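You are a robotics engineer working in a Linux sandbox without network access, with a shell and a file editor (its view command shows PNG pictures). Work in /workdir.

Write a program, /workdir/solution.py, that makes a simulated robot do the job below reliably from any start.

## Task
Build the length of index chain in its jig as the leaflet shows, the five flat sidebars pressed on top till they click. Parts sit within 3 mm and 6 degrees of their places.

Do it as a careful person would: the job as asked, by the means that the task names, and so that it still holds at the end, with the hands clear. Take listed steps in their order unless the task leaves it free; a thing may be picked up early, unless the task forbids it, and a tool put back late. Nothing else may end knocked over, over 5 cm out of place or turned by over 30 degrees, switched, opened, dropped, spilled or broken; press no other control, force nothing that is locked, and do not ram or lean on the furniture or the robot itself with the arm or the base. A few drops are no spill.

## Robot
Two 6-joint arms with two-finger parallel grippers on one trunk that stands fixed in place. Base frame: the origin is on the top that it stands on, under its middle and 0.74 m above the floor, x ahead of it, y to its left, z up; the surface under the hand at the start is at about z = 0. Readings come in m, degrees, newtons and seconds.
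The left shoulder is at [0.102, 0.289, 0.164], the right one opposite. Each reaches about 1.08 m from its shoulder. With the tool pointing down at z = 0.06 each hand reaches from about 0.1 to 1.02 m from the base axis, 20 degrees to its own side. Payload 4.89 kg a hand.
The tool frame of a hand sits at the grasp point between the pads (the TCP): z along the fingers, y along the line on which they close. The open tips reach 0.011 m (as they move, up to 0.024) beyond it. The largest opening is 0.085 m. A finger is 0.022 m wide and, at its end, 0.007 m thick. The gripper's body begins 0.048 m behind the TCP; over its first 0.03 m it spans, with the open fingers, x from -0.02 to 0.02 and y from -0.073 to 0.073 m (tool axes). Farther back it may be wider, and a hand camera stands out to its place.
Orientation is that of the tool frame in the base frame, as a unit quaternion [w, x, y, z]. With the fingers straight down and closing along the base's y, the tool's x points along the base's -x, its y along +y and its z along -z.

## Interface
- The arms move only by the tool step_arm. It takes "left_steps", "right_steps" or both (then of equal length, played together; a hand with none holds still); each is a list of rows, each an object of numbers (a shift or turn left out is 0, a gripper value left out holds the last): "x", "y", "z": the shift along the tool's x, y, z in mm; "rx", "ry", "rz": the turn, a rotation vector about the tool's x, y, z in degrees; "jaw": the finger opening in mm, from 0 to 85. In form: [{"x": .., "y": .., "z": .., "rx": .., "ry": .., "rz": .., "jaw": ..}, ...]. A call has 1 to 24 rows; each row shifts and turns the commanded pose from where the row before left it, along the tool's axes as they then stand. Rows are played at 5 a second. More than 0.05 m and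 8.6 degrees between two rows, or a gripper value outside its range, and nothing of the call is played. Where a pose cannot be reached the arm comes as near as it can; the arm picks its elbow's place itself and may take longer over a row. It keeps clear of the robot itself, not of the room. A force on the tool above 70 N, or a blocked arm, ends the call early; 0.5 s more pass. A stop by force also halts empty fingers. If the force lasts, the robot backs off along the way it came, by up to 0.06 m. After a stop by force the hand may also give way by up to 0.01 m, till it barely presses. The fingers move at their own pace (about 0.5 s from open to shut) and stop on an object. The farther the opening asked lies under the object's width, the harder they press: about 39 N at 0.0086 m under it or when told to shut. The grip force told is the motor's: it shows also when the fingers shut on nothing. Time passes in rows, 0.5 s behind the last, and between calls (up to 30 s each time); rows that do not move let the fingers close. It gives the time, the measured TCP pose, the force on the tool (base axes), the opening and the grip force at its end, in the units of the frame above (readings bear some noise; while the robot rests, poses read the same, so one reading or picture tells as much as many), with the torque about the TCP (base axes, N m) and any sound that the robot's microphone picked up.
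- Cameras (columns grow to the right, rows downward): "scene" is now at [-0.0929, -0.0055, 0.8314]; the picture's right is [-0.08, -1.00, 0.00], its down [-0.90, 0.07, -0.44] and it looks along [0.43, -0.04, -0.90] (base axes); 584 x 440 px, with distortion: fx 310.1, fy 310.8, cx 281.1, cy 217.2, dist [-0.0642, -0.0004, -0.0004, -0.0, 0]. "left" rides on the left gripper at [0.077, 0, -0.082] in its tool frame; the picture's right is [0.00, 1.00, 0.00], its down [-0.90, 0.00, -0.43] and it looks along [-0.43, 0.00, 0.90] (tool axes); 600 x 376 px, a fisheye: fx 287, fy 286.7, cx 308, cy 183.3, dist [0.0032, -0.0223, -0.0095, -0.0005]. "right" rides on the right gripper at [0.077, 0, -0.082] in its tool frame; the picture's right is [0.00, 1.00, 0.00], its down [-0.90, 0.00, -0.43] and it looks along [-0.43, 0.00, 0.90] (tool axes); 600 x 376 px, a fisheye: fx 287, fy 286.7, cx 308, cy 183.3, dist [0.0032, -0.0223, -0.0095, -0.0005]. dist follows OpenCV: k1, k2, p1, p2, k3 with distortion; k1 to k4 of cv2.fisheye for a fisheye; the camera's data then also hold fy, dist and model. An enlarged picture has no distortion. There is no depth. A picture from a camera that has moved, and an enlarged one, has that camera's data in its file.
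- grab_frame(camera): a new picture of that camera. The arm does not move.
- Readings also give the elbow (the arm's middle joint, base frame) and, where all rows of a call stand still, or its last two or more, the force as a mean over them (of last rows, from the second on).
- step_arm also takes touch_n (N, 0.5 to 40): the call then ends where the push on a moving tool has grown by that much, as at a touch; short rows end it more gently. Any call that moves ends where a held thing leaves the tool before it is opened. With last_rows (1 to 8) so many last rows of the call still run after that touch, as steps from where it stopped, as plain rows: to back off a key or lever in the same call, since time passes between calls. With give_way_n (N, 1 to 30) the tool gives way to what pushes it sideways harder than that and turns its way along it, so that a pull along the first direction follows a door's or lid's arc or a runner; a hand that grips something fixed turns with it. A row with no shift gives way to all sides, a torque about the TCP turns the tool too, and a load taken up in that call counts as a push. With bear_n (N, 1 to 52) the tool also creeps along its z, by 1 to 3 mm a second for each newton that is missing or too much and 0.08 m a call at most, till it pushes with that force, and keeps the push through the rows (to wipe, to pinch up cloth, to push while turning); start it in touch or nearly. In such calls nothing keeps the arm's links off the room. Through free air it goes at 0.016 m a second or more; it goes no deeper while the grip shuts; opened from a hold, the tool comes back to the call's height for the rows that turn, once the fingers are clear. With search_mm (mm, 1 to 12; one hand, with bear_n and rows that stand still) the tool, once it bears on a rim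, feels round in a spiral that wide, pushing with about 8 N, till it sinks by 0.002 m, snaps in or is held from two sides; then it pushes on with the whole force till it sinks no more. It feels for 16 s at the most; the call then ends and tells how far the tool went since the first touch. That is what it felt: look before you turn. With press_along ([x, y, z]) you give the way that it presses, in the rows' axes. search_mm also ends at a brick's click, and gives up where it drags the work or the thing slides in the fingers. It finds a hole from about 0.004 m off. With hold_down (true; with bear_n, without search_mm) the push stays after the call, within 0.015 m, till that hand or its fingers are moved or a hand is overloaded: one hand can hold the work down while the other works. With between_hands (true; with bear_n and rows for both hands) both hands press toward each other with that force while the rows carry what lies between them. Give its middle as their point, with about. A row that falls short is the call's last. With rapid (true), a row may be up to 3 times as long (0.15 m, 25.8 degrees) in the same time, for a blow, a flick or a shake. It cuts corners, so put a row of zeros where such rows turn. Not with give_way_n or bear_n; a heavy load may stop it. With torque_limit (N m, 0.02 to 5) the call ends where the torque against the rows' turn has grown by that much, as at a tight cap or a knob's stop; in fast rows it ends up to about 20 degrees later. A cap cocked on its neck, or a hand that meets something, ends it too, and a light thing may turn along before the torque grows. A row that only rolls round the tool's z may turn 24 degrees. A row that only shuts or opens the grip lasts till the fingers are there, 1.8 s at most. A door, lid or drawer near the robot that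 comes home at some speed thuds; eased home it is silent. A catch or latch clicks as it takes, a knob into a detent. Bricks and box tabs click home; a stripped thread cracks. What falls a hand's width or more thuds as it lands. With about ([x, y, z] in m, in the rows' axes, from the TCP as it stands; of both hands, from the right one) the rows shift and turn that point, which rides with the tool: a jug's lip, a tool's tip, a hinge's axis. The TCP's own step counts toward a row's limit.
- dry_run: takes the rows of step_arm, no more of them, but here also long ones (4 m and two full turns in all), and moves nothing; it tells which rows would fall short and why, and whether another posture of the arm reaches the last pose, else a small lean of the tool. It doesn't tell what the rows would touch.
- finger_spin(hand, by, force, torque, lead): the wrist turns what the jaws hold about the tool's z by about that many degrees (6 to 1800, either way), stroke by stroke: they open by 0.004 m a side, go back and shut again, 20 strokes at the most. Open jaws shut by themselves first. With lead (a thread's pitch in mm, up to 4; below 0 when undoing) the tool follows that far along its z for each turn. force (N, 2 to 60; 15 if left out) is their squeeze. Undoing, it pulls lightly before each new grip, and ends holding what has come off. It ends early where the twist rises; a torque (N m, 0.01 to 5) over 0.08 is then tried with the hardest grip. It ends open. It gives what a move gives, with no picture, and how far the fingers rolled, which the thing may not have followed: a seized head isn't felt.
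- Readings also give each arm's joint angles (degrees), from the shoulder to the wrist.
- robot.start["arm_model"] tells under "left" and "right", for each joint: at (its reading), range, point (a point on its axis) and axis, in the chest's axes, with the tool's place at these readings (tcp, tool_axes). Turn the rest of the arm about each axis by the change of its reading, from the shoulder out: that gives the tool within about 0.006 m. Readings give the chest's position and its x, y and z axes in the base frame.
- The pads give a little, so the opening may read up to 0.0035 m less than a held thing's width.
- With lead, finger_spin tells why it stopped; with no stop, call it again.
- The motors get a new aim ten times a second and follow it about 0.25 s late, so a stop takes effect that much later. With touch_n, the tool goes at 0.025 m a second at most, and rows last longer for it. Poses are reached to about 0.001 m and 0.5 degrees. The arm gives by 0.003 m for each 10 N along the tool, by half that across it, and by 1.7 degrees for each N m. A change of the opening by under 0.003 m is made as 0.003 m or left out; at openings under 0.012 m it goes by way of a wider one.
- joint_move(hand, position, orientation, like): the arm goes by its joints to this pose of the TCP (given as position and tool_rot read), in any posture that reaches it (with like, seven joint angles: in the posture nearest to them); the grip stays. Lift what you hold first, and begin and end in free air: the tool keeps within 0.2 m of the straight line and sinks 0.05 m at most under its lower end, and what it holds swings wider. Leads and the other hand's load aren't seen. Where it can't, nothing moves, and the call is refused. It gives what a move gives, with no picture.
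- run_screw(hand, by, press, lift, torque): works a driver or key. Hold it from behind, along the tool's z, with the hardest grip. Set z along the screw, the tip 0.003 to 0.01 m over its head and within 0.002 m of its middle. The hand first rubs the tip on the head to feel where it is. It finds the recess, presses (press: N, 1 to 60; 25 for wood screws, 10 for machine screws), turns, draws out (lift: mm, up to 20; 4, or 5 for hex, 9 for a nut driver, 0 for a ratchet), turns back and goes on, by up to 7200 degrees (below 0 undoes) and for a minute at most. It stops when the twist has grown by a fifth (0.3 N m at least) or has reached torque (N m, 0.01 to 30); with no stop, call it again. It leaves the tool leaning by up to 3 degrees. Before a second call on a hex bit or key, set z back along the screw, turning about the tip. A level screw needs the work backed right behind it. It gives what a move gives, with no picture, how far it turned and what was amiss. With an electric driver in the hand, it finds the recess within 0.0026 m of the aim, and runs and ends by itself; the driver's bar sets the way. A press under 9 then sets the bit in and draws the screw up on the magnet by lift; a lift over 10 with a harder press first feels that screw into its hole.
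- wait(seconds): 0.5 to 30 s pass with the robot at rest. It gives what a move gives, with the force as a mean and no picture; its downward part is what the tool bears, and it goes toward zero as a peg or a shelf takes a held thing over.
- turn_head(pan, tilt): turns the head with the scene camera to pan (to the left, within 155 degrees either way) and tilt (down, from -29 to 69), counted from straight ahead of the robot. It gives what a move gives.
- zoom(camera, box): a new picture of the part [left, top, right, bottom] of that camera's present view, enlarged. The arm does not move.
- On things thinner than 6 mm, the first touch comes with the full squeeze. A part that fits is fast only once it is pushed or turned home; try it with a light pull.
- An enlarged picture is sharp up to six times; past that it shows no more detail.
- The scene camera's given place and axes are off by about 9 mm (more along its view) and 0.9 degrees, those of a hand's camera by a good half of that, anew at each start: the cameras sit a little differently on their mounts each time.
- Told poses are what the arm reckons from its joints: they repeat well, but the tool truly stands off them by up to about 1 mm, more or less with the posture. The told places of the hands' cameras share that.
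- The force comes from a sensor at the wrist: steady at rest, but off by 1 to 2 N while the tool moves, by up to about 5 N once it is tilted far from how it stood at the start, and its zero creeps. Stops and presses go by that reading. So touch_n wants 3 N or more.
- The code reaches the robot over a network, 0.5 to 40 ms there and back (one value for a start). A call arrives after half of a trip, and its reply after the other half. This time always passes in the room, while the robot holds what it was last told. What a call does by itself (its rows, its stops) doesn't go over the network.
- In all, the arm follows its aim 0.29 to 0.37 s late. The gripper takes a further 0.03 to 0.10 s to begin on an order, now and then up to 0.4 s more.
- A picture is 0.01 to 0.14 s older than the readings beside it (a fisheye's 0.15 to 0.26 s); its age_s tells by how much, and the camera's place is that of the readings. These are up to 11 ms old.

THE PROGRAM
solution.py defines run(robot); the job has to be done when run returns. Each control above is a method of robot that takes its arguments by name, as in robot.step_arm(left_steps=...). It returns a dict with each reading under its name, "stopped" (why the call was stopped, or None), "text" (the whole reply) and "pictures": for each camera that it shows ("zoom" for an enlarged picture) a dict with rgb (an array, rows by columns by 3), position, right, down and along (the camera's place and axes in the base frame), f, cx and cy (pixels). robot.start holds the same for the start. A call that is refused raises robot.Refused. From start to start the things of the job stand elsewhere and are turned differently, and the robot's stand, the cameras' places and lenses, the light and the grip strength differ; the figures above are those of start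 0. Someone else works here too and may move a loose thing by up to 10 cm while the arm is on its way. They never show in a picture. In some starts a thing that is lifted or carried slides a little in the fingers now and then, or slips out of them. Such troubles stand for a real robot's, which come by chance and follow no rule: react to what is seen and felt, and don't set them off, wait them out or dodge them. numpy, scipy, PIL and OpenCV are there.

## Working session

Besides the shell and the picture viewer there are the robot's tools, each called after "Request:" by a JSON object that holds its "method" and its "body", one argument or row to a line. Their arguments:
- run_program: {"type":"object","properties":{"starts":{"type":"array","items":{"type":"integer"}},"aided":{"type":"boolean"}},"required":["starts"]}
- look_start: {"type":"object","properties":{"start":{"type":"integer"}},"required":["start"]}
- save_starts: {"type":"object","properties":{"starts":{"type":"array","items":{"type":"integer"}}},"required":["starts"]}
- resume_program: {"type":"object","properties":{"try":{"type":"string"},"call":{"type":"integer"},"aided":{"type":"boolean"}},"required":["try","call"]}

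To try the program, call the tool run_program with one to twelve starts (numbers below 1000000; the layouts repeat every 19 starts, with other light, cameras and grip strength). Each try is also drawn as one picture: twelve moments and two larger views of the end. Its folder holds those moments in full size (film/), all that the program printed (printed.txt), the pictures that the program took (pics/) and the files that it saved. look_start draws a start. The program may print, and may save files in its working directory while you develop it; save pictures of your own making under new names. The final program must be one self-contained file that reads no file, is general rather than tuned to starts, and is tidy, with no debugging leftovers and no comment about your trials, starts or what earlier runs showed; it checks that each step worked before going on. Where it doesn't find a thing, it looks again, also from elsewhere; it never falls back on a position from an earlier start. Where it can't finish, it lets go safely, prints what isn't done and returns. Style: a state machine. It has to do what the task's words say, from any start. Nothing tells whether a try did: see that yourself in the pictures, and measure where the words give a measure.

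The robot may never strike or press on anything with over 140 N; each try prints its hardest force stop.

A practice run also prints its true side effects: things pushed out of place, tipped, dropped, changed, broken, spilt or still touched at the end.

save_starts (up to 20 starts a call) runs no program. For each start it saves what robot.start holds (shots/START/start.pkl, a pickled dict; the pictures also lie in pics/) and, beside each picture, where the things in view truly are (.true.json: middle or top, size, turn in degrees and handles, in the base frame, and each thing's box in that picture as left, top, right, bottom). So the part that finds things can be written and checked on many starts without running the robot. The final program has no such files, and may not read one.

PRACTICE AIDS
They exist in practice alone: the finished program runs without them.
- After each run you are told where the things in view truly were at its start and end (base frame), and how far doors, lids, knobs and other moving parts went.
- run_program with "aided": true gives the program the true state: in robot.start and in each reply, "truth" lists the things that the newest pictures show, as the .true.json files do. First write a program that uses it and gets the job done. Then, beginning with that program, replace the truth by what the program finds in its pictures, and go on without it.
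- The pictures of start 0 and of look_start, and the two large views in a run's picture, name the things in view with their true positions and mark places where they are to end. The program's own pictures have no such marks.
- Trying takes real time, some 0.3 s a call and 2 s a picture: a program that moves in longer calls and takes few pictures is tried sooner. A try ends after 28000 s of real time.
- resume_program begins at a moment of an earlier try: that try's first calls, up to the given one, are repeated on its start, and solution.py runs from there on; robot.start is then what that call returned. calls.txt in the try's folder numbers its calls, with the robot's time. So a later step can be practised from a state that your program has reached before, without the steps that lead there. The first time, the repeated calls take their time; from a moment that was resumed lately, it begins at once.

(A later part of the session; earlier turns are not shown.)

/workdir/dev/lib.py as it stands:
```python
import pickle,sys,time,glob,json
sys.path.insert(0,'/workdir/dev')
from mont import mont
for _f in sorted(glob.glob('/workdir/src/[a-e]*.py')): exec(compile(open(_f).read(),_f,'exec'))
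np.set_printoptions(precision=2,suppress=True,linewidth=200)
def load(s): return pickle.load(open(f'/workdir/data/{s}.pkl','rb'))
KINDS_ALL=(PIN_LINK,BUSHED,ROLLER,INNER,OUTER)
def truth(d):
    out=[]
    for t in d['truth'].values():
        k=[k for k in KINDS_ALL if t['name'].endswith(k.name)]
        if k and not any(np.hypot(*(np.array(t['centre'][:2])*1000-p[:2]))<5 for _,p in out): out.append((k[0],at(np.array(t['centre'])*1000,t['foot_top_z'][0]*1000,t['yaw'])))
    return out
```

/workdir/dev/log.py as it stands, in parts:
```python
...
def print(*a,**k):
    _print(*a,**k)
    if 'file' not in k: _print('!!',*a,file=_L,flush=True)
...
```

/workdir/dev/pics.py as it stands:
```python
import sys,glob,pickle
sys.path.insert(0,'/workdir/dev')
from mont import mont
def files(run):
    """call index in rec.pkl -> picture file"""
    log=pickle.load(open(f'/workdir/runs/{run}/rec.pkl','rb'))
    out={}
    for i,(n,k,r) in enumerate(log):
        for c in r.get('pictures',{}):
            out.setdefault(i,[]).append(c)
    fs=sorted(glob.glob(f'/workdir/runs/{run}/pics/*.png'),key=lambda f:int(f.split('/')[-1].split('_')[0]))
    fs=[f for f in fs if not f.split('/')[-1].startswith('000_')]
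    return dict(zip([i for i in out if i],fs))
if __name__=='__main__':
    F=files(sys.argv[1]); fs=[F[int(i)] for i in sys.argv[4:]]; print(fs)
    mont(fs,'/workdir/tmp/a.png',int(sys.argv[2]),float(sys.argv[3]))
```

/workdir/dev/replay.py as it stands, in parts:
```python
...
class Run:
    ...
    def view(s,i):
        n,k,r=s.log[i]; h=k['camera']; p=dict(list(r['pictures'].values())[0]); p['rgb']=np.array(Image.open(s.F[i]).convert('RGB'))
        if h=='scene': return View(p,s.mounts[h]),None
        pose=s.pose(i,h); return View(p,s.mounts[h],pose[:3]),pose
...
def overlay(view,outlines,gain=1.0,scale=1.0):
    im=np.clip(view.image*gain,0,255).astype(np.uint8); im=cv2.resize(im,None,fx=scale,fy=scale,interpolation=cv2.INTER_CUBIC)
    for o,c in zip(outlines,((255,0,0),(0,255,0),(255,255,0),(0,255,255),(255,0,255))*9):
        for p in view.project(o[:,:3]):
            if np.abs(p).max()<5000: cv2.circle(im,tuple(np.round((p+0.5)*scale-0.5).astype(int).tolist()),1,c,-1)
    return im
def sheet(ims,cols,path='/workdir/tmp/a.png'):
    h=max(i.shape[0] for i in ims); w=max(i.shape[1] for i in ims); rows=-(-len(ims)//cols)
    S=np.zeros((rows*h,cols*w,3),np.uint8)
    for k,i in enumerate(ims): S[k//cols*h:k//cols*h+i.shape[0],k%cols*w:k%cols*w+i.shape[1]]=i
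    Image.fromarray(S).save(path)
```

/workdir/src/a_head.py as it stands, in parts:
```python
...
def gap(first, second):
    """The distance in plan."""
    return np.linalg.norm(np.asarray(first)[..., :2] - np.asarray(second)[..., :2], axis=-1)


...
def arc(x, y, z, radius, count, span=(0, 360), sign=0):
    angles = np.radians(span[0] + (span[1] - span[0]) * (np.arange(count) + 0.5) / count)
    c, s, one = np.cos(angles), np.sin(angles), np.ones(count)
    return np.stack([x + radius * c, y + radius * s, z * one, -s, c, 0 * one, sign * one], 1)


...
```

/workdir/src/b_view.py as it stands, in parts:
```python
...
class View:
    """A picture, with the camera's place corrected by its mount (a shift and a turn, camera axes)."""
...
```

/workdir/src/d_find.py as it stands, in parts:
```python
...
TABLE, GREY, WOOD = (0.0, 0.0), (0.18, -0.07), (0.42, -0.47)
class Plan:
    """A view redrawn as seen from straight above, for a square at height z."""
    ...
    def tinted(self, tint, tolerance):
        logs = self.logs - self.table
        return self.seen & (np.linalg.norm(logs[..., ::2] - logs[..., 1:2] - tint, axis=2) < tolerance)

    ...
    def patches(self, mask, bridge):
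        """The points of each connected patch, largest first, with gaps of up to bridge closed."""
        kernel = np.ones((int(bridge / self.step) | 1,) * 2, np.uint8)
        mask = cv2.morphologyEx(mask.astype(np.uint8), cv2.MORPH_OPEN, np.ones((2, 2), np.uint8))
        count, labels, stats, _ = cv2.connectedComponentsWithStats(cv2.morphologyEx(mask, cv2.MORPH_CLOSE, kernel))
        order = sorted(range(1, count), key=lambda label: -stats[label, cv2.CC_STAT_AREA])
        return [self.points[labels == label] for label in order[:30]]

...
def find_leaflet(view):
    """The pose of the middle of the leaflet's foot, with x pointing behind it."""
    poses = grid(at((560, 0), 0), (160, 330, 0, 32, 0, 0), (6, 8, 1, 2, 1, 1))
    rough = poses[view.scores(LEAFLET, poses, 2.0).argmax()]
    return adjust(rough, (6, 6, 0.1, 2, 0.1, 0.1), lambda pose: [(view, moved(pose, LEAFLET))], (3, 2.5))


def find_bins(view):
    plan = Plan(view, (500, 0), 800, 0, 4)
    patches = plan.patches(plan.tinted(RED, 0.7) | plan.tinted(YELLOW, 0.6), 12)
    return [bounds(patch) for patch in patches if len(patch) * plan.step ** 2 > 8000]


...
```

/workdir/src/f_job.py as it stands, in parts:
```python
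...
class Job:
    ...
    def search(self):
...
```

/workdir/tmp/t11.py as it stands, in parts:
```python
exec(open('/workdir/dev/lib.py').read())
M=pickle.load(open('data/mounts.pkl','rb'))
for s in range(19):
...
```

```bash
cd /workdir; python3 - <<'E'
import re
def tail(run,pat,n):
    L=open(f'/workdir/runs/{run}/log.txt').read().split('\n'); i=[k for k,l in enumerate(L) if re.search(pat,l)][-1]
    c=0
    for l in L[i:]:
        if l.startswith(('   INJECT','   strays','!!','   dragged','   clues [[','   grip','   feel','   parts')):
            l=re.sub(r'(\d)\.\d+',lambda m:m.group(0) if m.group(1)=='0' and 'strays' in l else m.group(1),l); l=re.sub(r' +',' ',l).replace('sidebar','').replace('np.float64','')
            print(l[:170]); c+=1
            if c>n: break
tail('021_start2','INJECT',34); print(); tail('021_start37','INJECT',24)
E
python3 - <<'E'
import pickle,glob
for f in sorted(glob.glob('/workdir/runs/021*/rec.pkl')):
    L=pickle.load(open(f,'rb'))
    for i,(n,k,r) in enumerate(L):
        if n in('dry_run','start','zoom','grab_frame'): continue
        for l in r.get('text','').split('\n'):
            if 'lean' in l or 'out of reach' in l: print(f[14:25],i,l[:200],r.get('left_position'),r.get('right_position'))
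E
```

```text
 INJECT carry 4 24 outer 
!! CARRY: dropped on purpose
 strays 508 outer  [ 455 -360.94] 24 s [(0.87, 'outer s', [463, -371, 10, 119, 12, 5]), (0.6, 'toppled', [386, -358, -12, 355, 0, 0]), (0.59, 'outer s', [462, -371, 14, 1
 grip right outer  [ 462 -370 9 118 11 5] 180 0 0 False room 57
 feel 516 True z 36 left 9 [0, -0, 1] 
!! GRASP: a finger came down on something beside the outer 
 grip right outer  [ 462 -370 9 118 11 5] 180 0 0 False room 57
 feel 524 True z 36 left 9 [-0, 0, 6] 
!! GRASP: a finger came down on something beside the outer 
 grip right outer  [ 692 -576 0. 145. 0. 0. ] 180 0 0 False room 64
!! INSPECT: the outer  is not where it was seen
 strays 537 outer  [ 692 -576] 0 s []
 grip right outer  [ 350 -489 0. 65. 0. 0. ] 180 0 0 False room 12
!! INSPECT: the outer  is not where it was seen
 strays 551 outer  [ 350.57 -489] 0 s []
 grip right outer  [ 412 -492 0. 65. 0. 0. ] 180 0 0 False room 23
!! INSPECT: the outer  is not where it was seen
 strays 565 outer  [ 412 -492] 0 s []
 grip right outer  [ 292 -480 0. 65. 0. 0. ] 180 -15 0 False room 19
!! INSPECT: the outer  is not where it was seen
 strays 585 outer  [ 292 -480.5] 3 s [(0.22, 'outer s', [290, -391, 13, 81, -19, -26]), (0.2, 'outer s', [284, -389, 2, 85, 0, 0])]
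 grip right outer  [ 462 -370 9 118 11 5] 180 0 0 True room 79
 feel 595 True z 41 left 7 [0, -0, 1] 
 dragged to [ 475 -370 9 119 11 5]
 grip right outer  [ 475 -370 9 119 11 5] 180 0 0 False room 68
 feel 606 True z 36 left 9 [-0, -0, 3] 
!! GRASP: a finger came down on something beside the outer 
 grip right outer  [ 469 -370 9 120 11 5] 180 0 0 False room 67
 feel 614 True z 36 left 9 [-0, -0, 1] 
!! GRASP: a finger came down on something beside the outer 
 grip right outer  [ 469 -370 8 120 11 5] 180 0 0 False room 67
 feel 622 True z 36 left 9 [0, -0, 1] 
!! GRASP: a finger came down on something beside the outer 
 grip left outer  [ 172 -558 0. 45. 0. 0. ] 180 -35 0 False room 17
!! INSPECT: the outer  is not where it was seen

 INJECT insert 1 2 outer 
!! INSERT: dropped on purpose
 strays 1030 outer  [292 275] 26 s [(0.75, 'outer s', [297, 271, 1, 91, 0, 0]), (0.72, 'outer s', [297, 271, 3, 92, -4, 9]), (0.65, 'toppled', [277, 281, -16, 92, 0, 0]),
 grip right outer  [ 313 -154 14. 105. 0. 0. ] 0 0 0 False room 74
 feel 1038 False z 32 left -0 [-0, 0, 0] 
 feel 1050 False z 65 left 3 [-0, -0, 4] [240 243 46 89 0 0]
 feel 1056 True z 75 left 3 [-1, 0, 1] 
 grip left outer  [381 646 0. 50. 0. 0. ] 0 0 0 False room 64
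!! INSPECT: the outer  is not where it was seen
 strays 1081 outer  [381 646] 0 s []
 grip left outer  [ 163 -286 0. 125. 0. 0. ] 180 0 0 False room 32
!! INSPECT: the outer  is not where it was seen
 strays 1098 outer  [ 163 -286] 22 s [(0.19, 'outer s', [88, -349, 29, 142, 0, 0]), (0.18, 'outer s', [103, -363, 3, 137, -9, -38]), (0.15, 'outer s', [91, -354, -2, 177,
 grip left outer  [ 271 -413 0. 125. 0. 0. ] 180 0 0 False room 64
!! INSPECT: the outer  is not where it was seen
 strays 1111 outer  [ 271 -413] 25 s [(0.57, 'toppled', [332, -462, 14, 180, 0, 0]), (0.51, 'toppled', [262, -456, 21, 0, 0, 0]), (0.5, 'toppled', [310, -457, 21, 0, 0, 0
 grip right toppled outer  [ 332 -461 14 179 -0. -0. ] 180 0 0 False room 91
 feel 1127 False z 49 left 0 [-1, 0, 1] 
!! GRASP: the fingers shut to 0 mm, not on the toppled outer 
 grip right toppled outer  [ 324 -468 13 179 -0. -0. ] 180 0 0 False room 90
 feel 1137 False z 51 left 0 [-0, 0, 0] 
!! GRASP: the fingers shut to 0 mm, not on the toppled outer 
 grip left outer  [516 518 0. 35. 0. 0. ] 0 -15 0 False room 2
!! INSPECT: the outer  is not where it was seen
 strays 1157 outer  [516 518] 19 s [(0.6, 'toppled', [581, 519, -6, 174, 0, 0]), (0.58, 'toppled', [582, 523, -9, 354, -10, 9]), (0.51, 'toppled', [535, 578, 12, 85, 1, -
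021_start2/ 536 the right wrist leant on something, up to 22 N [-0.3807, 0.6558, 0.5995] [0.7785, -0.4932, 0.2395]
021_start2/ 538 the right wrist leant on something, up to 22 N [-0.3805, 0.6559, 0.5994] [0.778, -0.4926, 0.2395]
021_start2/ 541 the right wrist leant on something, up to 13 N [-0.3805, 0.656, 0.5993] [0.3504, -0.4889, 0.1001]
```

```bash
cd /workdir && grep -B3 "fell short" runs/021_start2/log.txt | cut -c1-160; python3 - <<'E'
exec(open('/workdir/dev/replay.py').read())
r=Run('021_start2')
n=[int(re.search(r'call (\d+)',l).group(1)) for l,m in zip(r.text,r.text[1:]+['']) if l.startswith('RECOVER')]
k=[i for i,l in enumerate(r.text) if 'fell short' in l][0]; c=int(re.search(r'call (\d+)',r.text[k+1]).group(1))
for i in range(c-3,c+2):
    nme,kw,rep=r.log[i]; print(i,nme,[(x,len(v)) for x,v in kw.items() if x.endswith('steps')],rep.get('right_position'),rep.get('right_tool_rot'),rep.get('right_joint angles'),rep['text'][-160:] if nme=='dry_run' else '')
idx=[i for i in r.F if 500<i<540]; print(idx)
sc=[i for i in r.F if r.log[i][0]=='grab_frame' and r.log[i][1]['camera']=='scene']
ims=[overlay(r.view(sc[1])[0],[],1.1,1.0)]+[overlay(r.view(i)[0],[],1.2,1.0 if r.log[i][0]=='grab_frame' else 0.7) for i in (idx[0],idx[1],idx[-3],idx[-2],idx[-1])]
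sheet(ims,3)
E
```

```text
RECOVER call 891 t=1023.7 right
CHOOSE call 892 t=1025.1 right
SEARCH call 892 t=1025.1 right
!! SEARCH: the right arm fell short
892 step_arm [('right_steps', 4)] [0.4783, -0.3685, 0.1] [0.001, 0.447, 0.895, 0.0] [-11.5, -0.7, 0.0, 129.8, 129.2, 90.0, 41.6] 
893 dry_run [('right_steps', 21)] None None None every row is in reach
894 step_arm [('right_steps', 23)] [0.0395, -0.0002, 0.2381] [0.002, -0.707, 0.707, -0.002] [74.4, -10.9, 0.0, 115.9, 105.1, 90.3, -15.7] 
895 step_arm [('right_steps', 1)] [0.0447, -0.0005, 0.2362] [0.0, -0.706, 0.708, 0.0] [73.5, -10.9, 0.0, 116.1, 105.2, 90.0, -16.4] 
896 dry_run [('right_steps', 7)] None None None every row is in reach
[504, 505, 508, 512, 513, 520, 521, 528, 529, 533, 534, 537]
```

View /workdir/tmp/a.png

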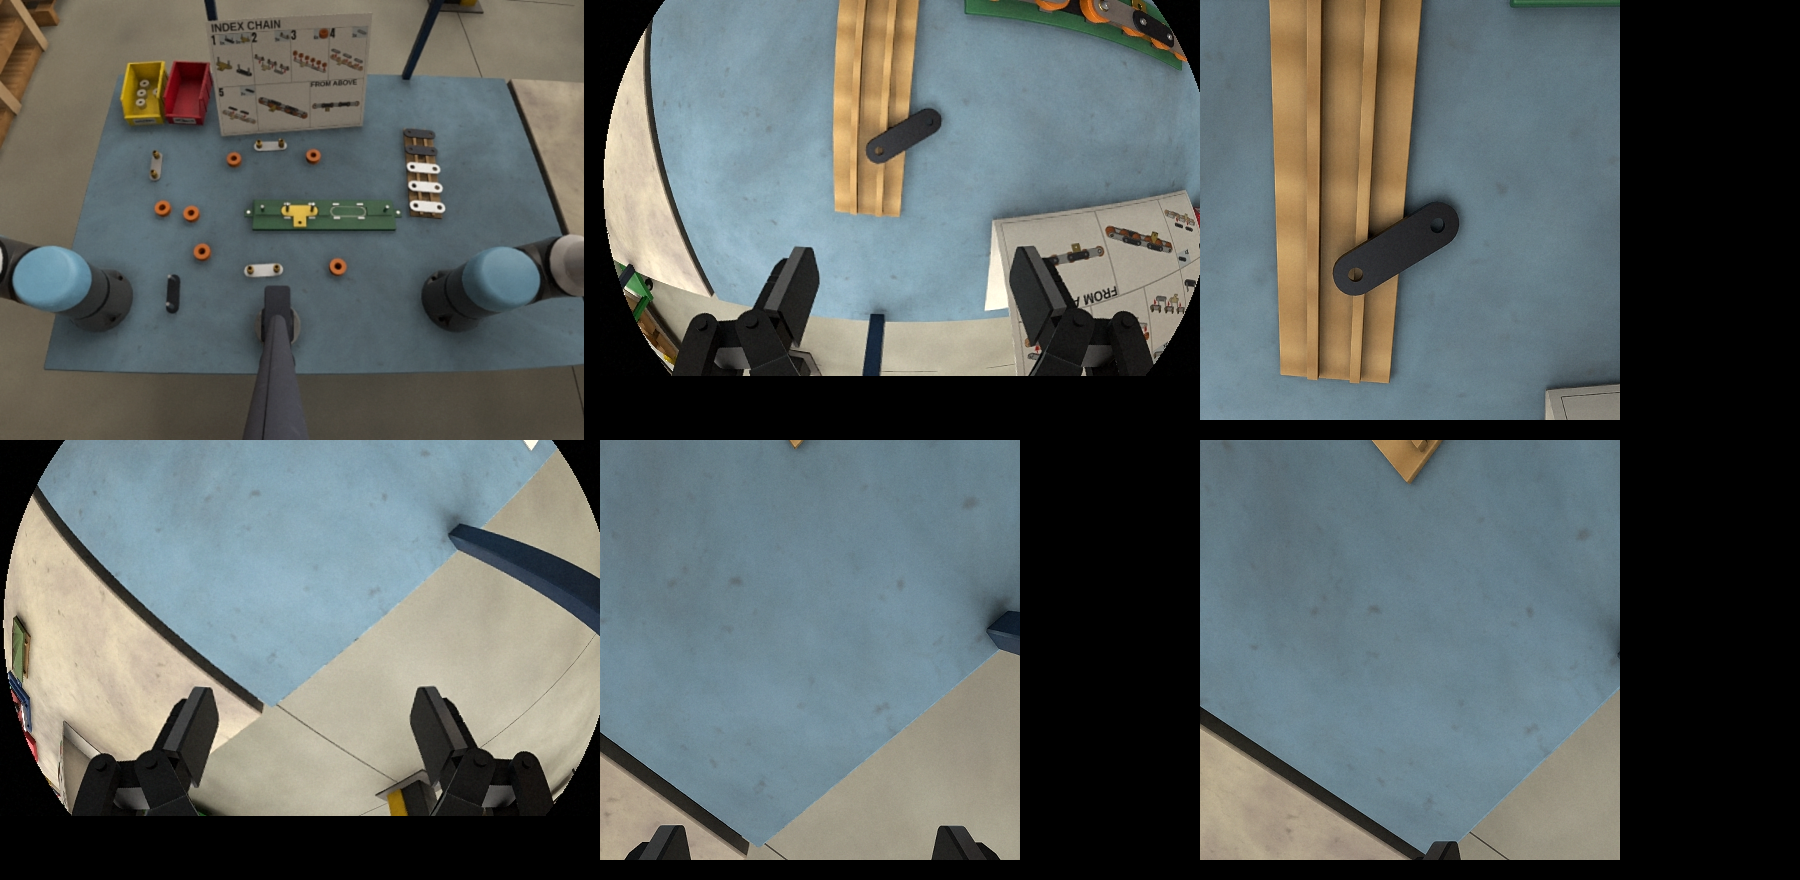

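```bash
cd /workdir && cat > tmp/u3.py <<'E'
exec(open('/workdir/dev/replay.py').read())
M=pickle.load(open('data/mounts.pkl','rb'))
for s in range(19):
    d=load(s); T=truth(d)
    v=View([p for n,p,_,_ in d['pics'] if n=='scene'][0],M[s])
    plan=Plan(v,(500,0),800,0,4); t=plan.patches(plan.tinted(TABLE,0.1),5)[0]
    print(s,'table x',t[:,0].min(),np.percentile(t[:,0],99.5),t[:,0].max(),'y',t[:,1].min(),t[:,1].max(),'leaflet',find_leaflet(v)[0].round(),'bins',[(int(p[0]-h[0]),int(p[0]+h[0])) for p,h in find_bins(v)],'parts',int(max(q[0] for k,q in T)))
r=Run('021_start2'); ims=[]
for i in r.F:
    if r.log[i][0]=='grab_frame' and r.log[i][1]['camera']!='scene':
        v,p=r.view(i)
        if 90<gap(p,(-25,0))<270 and p[2]>200 and len(ims)<6:
            o=[np.vstack([arc(-50,0,z,25,24) for z in (0,100,200,300)]),arc(-25,0,0,60,40)]
            ims.append(overlay(v,o,1.3,1.0))
sheet(ims,3)
E
python3 tmp/u3.py
```

```text
0 table x -44 844.0 852 y -668 672 leaflet 551.0 bins [(640, 924)] parts 523
1 table x -44 840.0 856 y -772 536 leaflet 588.0 bins [(636, 916)] parts 584
2 table x -92 792.0 804 y -768 556 leaflet 556.0 bins [(582, 862)] parts 542
3 table x -92 792.0 804 y -716 604 leaflet 533.0 bins [(586, 862)] parts 513
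4 table x -92 792.0 804 y -716 596 leaflet 529.0 bins [(578, 866)] parts 565
5 table x -44 844.0 856 y -776 540 leaflet 571.0 bins [(636, 916)] parts 577
6 table x -44 844.0 852 y -668 668 leaflet 577.0 bins [(643, 918)] parts 633
7 table x -44 840.0 852 y -668 668 leaflet 559.0 bins [(631, 931)] parts 560
8 table x -44 840.0 852 y -768 532 leaflet 595.0 bins [(634, 918)] parts 528
9 table x -44 840.0 856 y -772 540 leaflet 565.0 bins [(637, 923)] parts 634
10 table x -44 840.0 852 y -664 640 leaflet 593.0 bins [(630, 922)] parts 497
11 table x -44 844.0 852 y -776 540 leaflet 546.0 bins [(636, 916)] parts 477
12 table x -44 844.0 852 y -772 556 leaflet 569.0 bins [(636, 916)] parts 563
13 table x -96 792.0 804 y -776 540 leaflet 497.0 bins [(587, 872)] parts 504
14 table x -44 844.0 856 y -720 588 leaflet 559.0 bins [(632, 920)] parts 550
15 table x -44 844.0 856 y -772 552 leaflet 579.0 bins [(640, 926)] parts 483
16 table x -92 792.0 804 y -764 532 leaflet 537.0 bins [(584, 864)] parts 465
17 table x -96 792.0 804 y -660 680 leaflet 527.0 bins [(580, 872)] parts 496
18 table x -144 744.0 756 y -544 796 leaflet 480.0 bins [(536, 808)] parts 352
```

View /workdir/tmp/a.png

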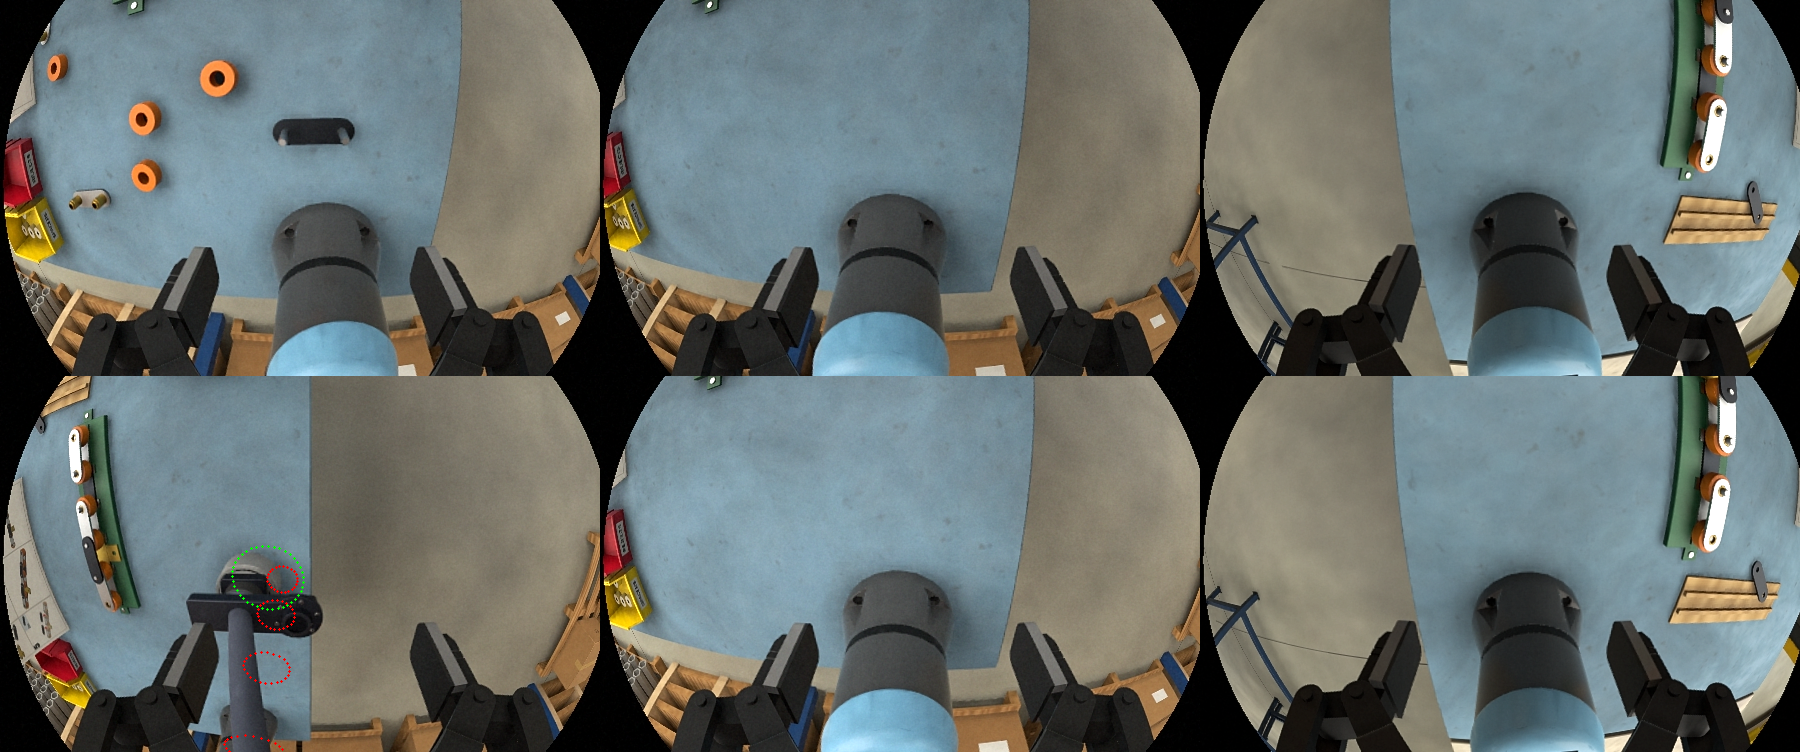

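```bash
cd /workdir && cat build.sh && wc -l src/* && cat src/a_head.py src/b_view.py
```

```text
#!/bin/sh
# usage: build.sh [dev [P MODES]]
cd /workdir
cat src/[a-f]_*.py > solution.py
[ "$1" = dev ] && cat dev/log.py >> solution.py
[ -n "$2" ] && echo "_P,_MODES=$2,'$3'.split(',')" >> solution.py && cat dev/inject.py >> solution.py
python3 -c "import ast;ast.parse(open('solution.py').read())" && wc -l solution.py
  209 src/a_head.py
  142 src/b_view.py
  252 src/c_arm.py
  206 src/d_find.py
  133 src/e_bench.py
  606 src/f_job.py
 1548 total
"""Build the index chain in its jig.

Lengths are in mm, angles in degrees, forces in N. A pose is [x, y, z, yaw, pitch, roll] in
the base frame. A part's pose is that of the middle of its underside, with x along its length.
"""
import copy
import itertools
from dataclasses import dataclass
from enum import Enum, auto

import cv2
import numpy as np
from scipy import fft
from scipy.ndimage import binary_dilation, binary_erosion, gaussian_filter1d, maximum_filter
from scipy.optimize import least_squares
from scipy.spatial.transform import Rotation

PITCH = 63.5
HALF = PITCH / 2
PLATE = 4.8             # thickness of all plates
RIM = 15.0              # half the width of all plates
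BUSH = 28.7             # height of a bushed sidebar
PIN = 43.4              # height of a pin link
NEST = 12.0             # height of the jig's face
POST = 41.8             # height of the jig's two end posts
RAIL = 14.0             # height of the rails on which the flat sidebars wait

LOW, MIDDLE, HIGH = 100.0, 210.0, 335.0     # the heights at which a hand travels
MAST = (-25.0, 0.0)     # the foot of the head's mast


# ---------------------------------------------------------------- geometry

def wrap(angle, period=360.0):
    return (angle + period / 2) % period - period / 2


def heading(vector):
    return np.degrees(np.arctan2(vector[1], vector[0]))


def unit(angle):
    return np.array([np.cos(np.radians(angle)), np.sin(np.radians(angle))])


def turned(yaw, pitch=0.0, roll=0.0):
    return Rotation.from_euler("ZYX", [yaw, pitch, roll], degrees=True).as_matrix()


def tool_axes(pose):
    """Fingers down, closing across the yaw; the camera is on the side that the yaw points from."""
    return turned(*pose[3:]) * [-1, 1, -1]


def placed(pose, points):
    return np.asarray(points, float) @ turned(*pose[3:]).T + pose[:3]


def local(pose, points):
    return (np.asarray(points, float) - pose[:3]) @ turned(*pose[3:])


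def at(point, z, yaw=0.0, pitch=0.0, roll=0.0):
    return np.array([point[0], point[1], z, yaw, pitch, roll], float)


def raised(pose, z):
    return at(pose, z, *pose[3:])


def pose_of(place, axes):
    return np.append(place, Rotation.from_matrix(axes).as_euler("ZYX", degrees=True))


def compose(pose, offset):
    return pose_of(placed(pose, offset[:3]), turned(*pose[3:]) @ turned(*offset[3:]))


def inverse(pose):
    return pose_of(local(pose, np.zeros(3)), turned(*pose[3:]).T)


def backed(pose, z):
    """The pose reached by backing along the fingers to height z."""
    return compose(pose, at((0, 0), (z - pose[2]) / turned(*pose[3:])[2, 2]))


def gap(first, second):
    """The distance in plan."""
    return np.linalg.norm(np.asarray(first)[..., :2] - np.asarray(second)[..., :2], axis=-1)


# ---------------------------------------------------------------- shapes
# An outline is an array with one row for each sample: place (3), direction (3), and the sign of
# the change in brightness to the right of that direction (0 where either may be met).

def arc(x, y, z, radius, count, span=(0, 360), sign=0):
    angles = np.radians(span[0] + (span[1] - span[0]) * (np.arange(count) + 0.5) / count)
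    c, s, one = np.cos(angles), np.sin(angles), np.ones(count)
    return np.stack([x + radius * c, y + radius * s, z * one, -s, c, 0 * one, sign * one], 1)


def edge(start, end, count, sign=0):
    start, end = np.array(start, float), np.array(end, float)
    points = start + (np.arange(count)[:, None] + 0.5) / count * (end - start)
    way = np.append((end - start) / np.linalg.norm(end - start), sign)
    return np.hstack([points, np.tile(way, (count, 1))])


def stadium(x, z, radius, half=HALF, sign=0):
    return np.vstack([arc(x + half, 0, z, radius, 18, (-90, 90), sign),
                      edge((x + half, radius, z), (x - half, radius, z), 16, sign),
                      arc(x - half, 0, z, radius, 18, (90, 270), sign),
                      edge((x - half, -radius, z), (x + half, -radius, z), 16, sign)])


def rectangle(x, y, z, half_x, half_y, spacing):
    corners = [(x + i * half_x, y + j * half_y, z) for i, j in ((-1, -1), (1, -1), (1, 1), (-1, 1))]
    counts = [max(2, int(2 * half / spacing)) for half in (half_x, half_y)]
    return np.vstack([edge(corners[i], corners[(i + 1) % 4], counts[i % 2]) for i in range(4)])


def moved(pose, outline):
    axes = turned(*pose[3:]).T
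    return np.hstack([outline[:, :3] @ axes + pose[:3], outline[:, 3:6] @ axes, outline[:, 6:]])


def pair(outline, z):
    return np.vstack([moved(at((x, 0), z), outline) for x in (-HALF, HALF)])


def hole(radius):
    """Drawn clockwise, so that its wall, like that of a rim, faces to the right."""
    return arc(0, 0, 0, radius, 28) * [1, 1, 1, -1, -1, -1, 1]


@dataclass(frozen=True, eq=False)
class Kind:
    name: str
    rim: np.ndarray
    marks: np.ndarray       # the pins, bushes or holes that tell it from the other kinds
    height: float
    width: float = 2 * RIM  # between the fingers
    half: float = HALF      # from the middle to each pin or hole
    hold: float = -3.0      # the height of the finger tips when they take it
    upright: "Kind" = None  # of a part that has fallen over: what it is once it is righted

    @property
    def outline(self):
        return np.vstack([self.rim, self.marks])

    @property
    def radius(self):
        return max(self.width / 2, RIM)

    @property
    def flat(self):
        return self.height == PLATE

    def sight(self, view, pose):
        """The view and the outline that it shows: of a dark plate, the lower edge of each facing wall."""
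        outline = self.outline
        facing = np.cross(outline[:, 3:6], local(pose, view.place) - outline[:, :3])[:, 2] < 0
        outline[facing & (outline[:, 2] == PLATE) & (self in DARK), 2] = 0
        return view, outline


def on_its_side(kind, stud=0.0, tip=0.0, lean=0.0):
    """A part that rests on its plate's edge, and on any studs that it has, which point along its y."""
    rim = np.vstack([stadium(0, z, RIM) for z in (0, PLATE)])
    marks = [edge((x, 0, 12), (x, 0, kind.height - 6), 8) for x in (-stud, stud)]
    marks = pair(np.vstack(marks + [arc(0, 0, kind.height, tip, 8, (180, 360))]), 0) if stud else rim[:0]
    lying = at((0, -PLATE / 2 - 6 * unit(lean)[1]), unit(lean) @ (RIM, PLATE), 0, 0, -90 - lean)
    return Kind(f"toppled {kind.name}", moved(lying, rim[rim[:, 1] < 0]), moved(lying, marks),
                2 * RIM, PLATE, hold=14.0, upright=kind)


def on_its_tread(kind):
    """A roller that has its axis along its y."""
    radius, depth = kind.width / 2, kind.height
    faces = np.vstack([arc(0, 0, z, radius, 24, (180, 360)) for z in (0, depth)])
    tread = np.vstack([edge((x, 0, 0), (x, 0, depth), 10) for x in (-radius, radius)])
    lying = at((0, -depth / 2), radius, 0, 0, -90)
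    return Kind(f"toppled {kind.name}", moved(lying, faces), moved(lying, tread), kind.width, depth, 5.0, 18.0, kind)


PIN_TOP = arc(0, 0, 0, 3.55, 28)
BUSH_TOP = np.vstack([arc(0, 0, 0, 5.0, 28, sign=1), arc(0, 0, 0, 6.1, 28)])

PIN_LINK = Kind("pin link", stadium(0, PLATE, 14.8), pair(PIN_TOP, PIN), PIN)
BUSHED = Kind("bushed sidebar", stadium(0, PLATE, RIM), pair(BUSH_TOP, BUSH), BUSH)
INNER = Kind("inner sidebar", stadium(0, PLATE, RIM), pair(hole(7.2), PLATE), PLATE)
OUTER = Kind("outer sidebar", stadium(0, PLATE, RIM), pair(hole(5.0), PLATE), PLATE)
ROLLER = Kind("roller", np.vstack([arc(0, 0, 18.15, 19.72, 72), arc(0, 0, 0.35, 19.84, 16, (130, 230))]),
              arc(0, 0, 18.25, 9.08, 40, sign=1), 18.4, 39.7, 0.0, 3.0)
TOPPLED = {PIN_LINK: on_its_side(PIN_LINK, 4.75, 3.55, 15.4), BUSHED: on_its_side(BUSHED, 8.7, 6.1, 18.7),
           INNER: on_its_side(INNER), OUTER: on_its_side(OUTER), ROLLER: on_its_tread(ROLLER)}
LOOKALIKES = {PIN_LINK: (OUTER, BUSHED), BUSHED: (INNER, PIN_LINK), INNER: (OUTER,), OUTER: (INNER,), ROLLER: ()}
DARK = (PIN_LINK, OUTER)

# The jig's x runs from the lugged link, which is already in it, toward the empty nest.
JOINTS = np.array([[(i - 2.5) * PITCH, 0.0] for i in range(6)])
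JIG_MARKS = np.vstack(
    [stadium(PITCH + 0.2, NEST + 0.5, 14.35, 31.6, -1), stadium(PITCH + 0.2, NEST + 0.5, 12.55, 31.6, 1)]
    + [rectangle(x, y, NEST + 4.7, 8.1, 2.52, 3.2) for x in JOINTS[1:5, 0] for y in (-19.6, 19.6)]
    + [arc(x, 0, POST, 3.55, 24) for x in JOINTS[[0, 5], 0]])
JIG_RIM = rectangle(0, -7.15, NEST - 0.8, 185, 42, 12)
LEAFLET = np.vstack([edge((3, -211, 3), (3, 211, 3), 30), edge((154, -211, 263), (154, 211, 263), 14)]
                    + [edge((3, y, 3), (154, y, 263), 14) for y in (-211, 211)])


# ---------------------------------------------------------------- pictures

class View:
    """A picture, with the camera's place corrected by its mount (a shift and a turn, camera axes)."""

    def __init__(self, picture, mount, anchor=None):
        self.image = picture["rgb"].astype(np.float32)
        self.size = np.array(self.image.shape[1::-1])
        self.told = Rotation.from_matrix(
            np.column_stack([picture[k] for k in ("right", "down", "along")])).as_matrix()
        self.anchor = np.array(picture["position"]) * 1000 if anchor is None else anchor
        self.focal = np.array([picture["f"], picture.get("fy", picture["f"])])
        self.centre = np.array([picture["cx"], picture["cy"]])
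        self.lens, self.dist = picture.get("model"), picture.get("dist")
        self.remount(mount)

    def remount(self, mount):
        self.mount = mount
        self.place = self.anchor + self.told @ mount[:3]
        self.axes = self.told @ Rotation.from_rotvec(mount[3:], degrees=True).as_matrix()

    def within(self, pose):
        """The same view, with places counted in the frame of the pose."""
        view = copy.copy(self)
        view.anchor, view.told = local(pose, self.anchor), turned(*pose[3:]).T @ self.told
        view.remount(self.mount)
        return view

    def project(self, points):
        ray = (points - self.place) @ self.axes
        flat = ray[..., :2] / np.maximum(ray[..., 2:], 1e-3)
        radius = np.maximum(np.linalg.norm(flat, axis=-1, keepdims=True), 1e-9)
        if self.lens == "fisheye":
            angle = np.arctan(radius)
            bent = angle * np.polyval([*self.dist[::-1], 1], angle ** 2)
            flat = flat * np.where(angle < 1.1, bent / radius, 1.0)
        elif self.lens is not None:
            flat = flat * np.polyval([*self.dist[1::-1], 1], np.minimum(radius ** 2, 3.0))
        return flat * self.focal + self.centre

    def shows(self, pixels, margin=0):
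        return ((pixels > margin) & (pixels < self.size - 1 - margin)).all(-1)

    def sample(self, pixels, blend=cv2.INTER_LINEAR):
        return cv2.remap(self.image, np.clip(pixels, -9, 9999).astype(np.float32), None, blend)

    def normals(self, outline):
        pixels = self.project(outline[:, :3])
        along = self.project(outline[:, :3] + 0.1 * outline[:, 3:6]) - pixels
        along /= np.linalg.norm(along, axis=1, keepdims=True) + 1e-12
        return pixels, along, along[:, ::-1] * [-1, 1]

    def edges(self, outline, reach):
        """The edge nearest to each sample, within reach pixels: pixel, normal and weight."""
        pixels, along, normal = self.normals(outline)
        steps = np.arange(-reach - 3, reach + 3.01, 0.5)
        across = pixels[:, None] + steps[:, None] * normal[:, None]
        profile = np.mean([self.sample(across + k * along[:, None], cv2.INTER_CUBIC)
                           for k in (-1, 0, 1)], 0)
        slope = 2 * gaussian_filter1d(profile, 2.0, axis=1, order=1)
        sign = outline[:, 6:]
        strength = np.where(sign == 0, np.sqrt((slope ** 2).mean(2)), np.maximum(slope.mean(2) * sign, 0))
        peak = np.zeros(strength.shape, bool)
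        peak[:, 6:-6] = (strength[:, 6:-6] >= strength[:, 5:-7]) & (strength[:, 6:-6] > strength[:, 7:-5])
        merit = peak * np.sqrt(strength) * np.exp(-0.5 * (steps / (0.8 * reach)) ** 2)
        rows, best = np.arange(len(outline)), np.clip(merit.argmax(1), 1, len(steps) - 2)
        before, top, after = (strength[rows, best + k] for k in (-1, 0, 1))
        offset = steps[best] + np.clip(0.25 * (before - after) / np.minimum(before - 2 * top + after, -1e-6), -1, 1)
        found = (merit[rows, best] > 0) & (top > 1.0) & self.shows(pixels, reach + 4)
        return pixels + offset[:, None] * normal, normal, found * np.minimum(top / 6, 1)

    def misses(self, outline, edges):
        pixels, normal, weight = edges
        return ((self.project(outline[:, :3]) - pixels) * normal).sum(1) * weight

    def support(self, outline):
        """The share of the outline in view that lies on a clear edge."""
        pixels, normal, weight = self.edges(outline, 3.0)
        expected = self.project(outline[:, :3])
        on_edge = (weight > 0.3) & (np.abs(((expected - pixels) * normal).sum(1)) < 1.2)
        return on_edge.sum() / max(self.shows(expected, 7).sum(), 0.5 * len(outline))

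    def scores(self, outline, poses, blur):
        """For each pose, how much of the outline lies on edges that run its way."""
        smooth = cv2.GaussianBlur(self.image, (0, 0), blur)
        gx, gy = (cv2.Sobel(smooth, -1, *order) * blur / 8 for order in ((1, 0), (0, 1)))
        slopes = [gx * unit(a)[0] + gy * unit(a)[1] for a in np.arange(0, 180, 22.5)]
        maps = np.stack([np.sqrt((s ** 2).mean(2)) for s in slopes])
        maps = maps / (maps + 5.0)
        scores = np.zeros(len(poses))
        turns, group = np.unique(poses[:, 3:], axis=0, return_inverse=True)
        for index, turn in enumerate(turns):
            members = np.flatnonzero(group.ravel() == index)
            middle = poses[members, :3].mean(0)
            shape = moved(np.concatenate([middle, turn]), outline)
            ways = np.round(heading(self.normals(shape)[2].T) / 22.5).astype(int) % 8
            pixels = self.project(shape[:, :3] + (poses[members, :3] - middle)[:, None])
            column, row = np.moveaxis(np.clip(np.round(pixels), 0, self.size - 1).astype(int), -1, 0)
            scores[members] = (maps[ways, row, column] * self.shows(pixels)).sum(1)
        return scores


def best_of(sights, poses, blur):
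    """The pose that fits best. A sight is a view, with the outline that it shows of the thing."""
    return poses[sum(view.scores(outline[::2], poses, blur) for view, outline in sights).argmax()]


def adjust(start, spread, sightings, reaches=(6, 4, 2.5, 2.5)):
    """Fit numbers, known to within their spread, so that outlines fall on the pictures' edges.

    sightings(numbers) gives a list of (view, outline in the base frame).
    """
    start, spread = np.array(start, float), np.array(spread, float)
    scaled = np.zeros(len(start))
    for reach in reaches:
        edges = [view.edges(outline, reach) for view, outline in sightings(start + scaled * spread)]

        def errors(trial):
            misses = np.concatenate([view.misses(outline, found) for (view, outline), found
                                     in zip(sightings(start + trial * spread), edges)]) / (reach / 6)
            return np.append(np.sign(misses) * np.sqrt(np.log1p(misses ** 2)), 2 * trial)

        scaled = least_squares(errors, scaled, max_nfev=12).x
    return start + scaled * spread


def grid(pose, spans, steps):
    """All poses around one, in the given steps out to the given spans."""
    ranges = [np.arange(-int(span / step), int(span / step) + 1) * step for span, step in zip(spans, steps)]
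    return pose + np.stack(np.meshgrid(*ranges, indexing="ij"), -1).reshape(-1, len(pose))


def locate(sights, guess, spans):
    """The pose of a thing that lies within the spans of the guess, and its support."""
    def sightings(pose):
        return [(view, moved(pose, outline)) for view, outline in sights]

    rough = best_of(sights, grid(guess, spans, (1, 1, 1.5, 2, 3, 3)), 2.5)
    pose = adjust(rough, np.clip(spans, 0.01, 3), sightings)
    return pose, np.mean([view.support(outline) for view, outline in sightings(pose)])
```

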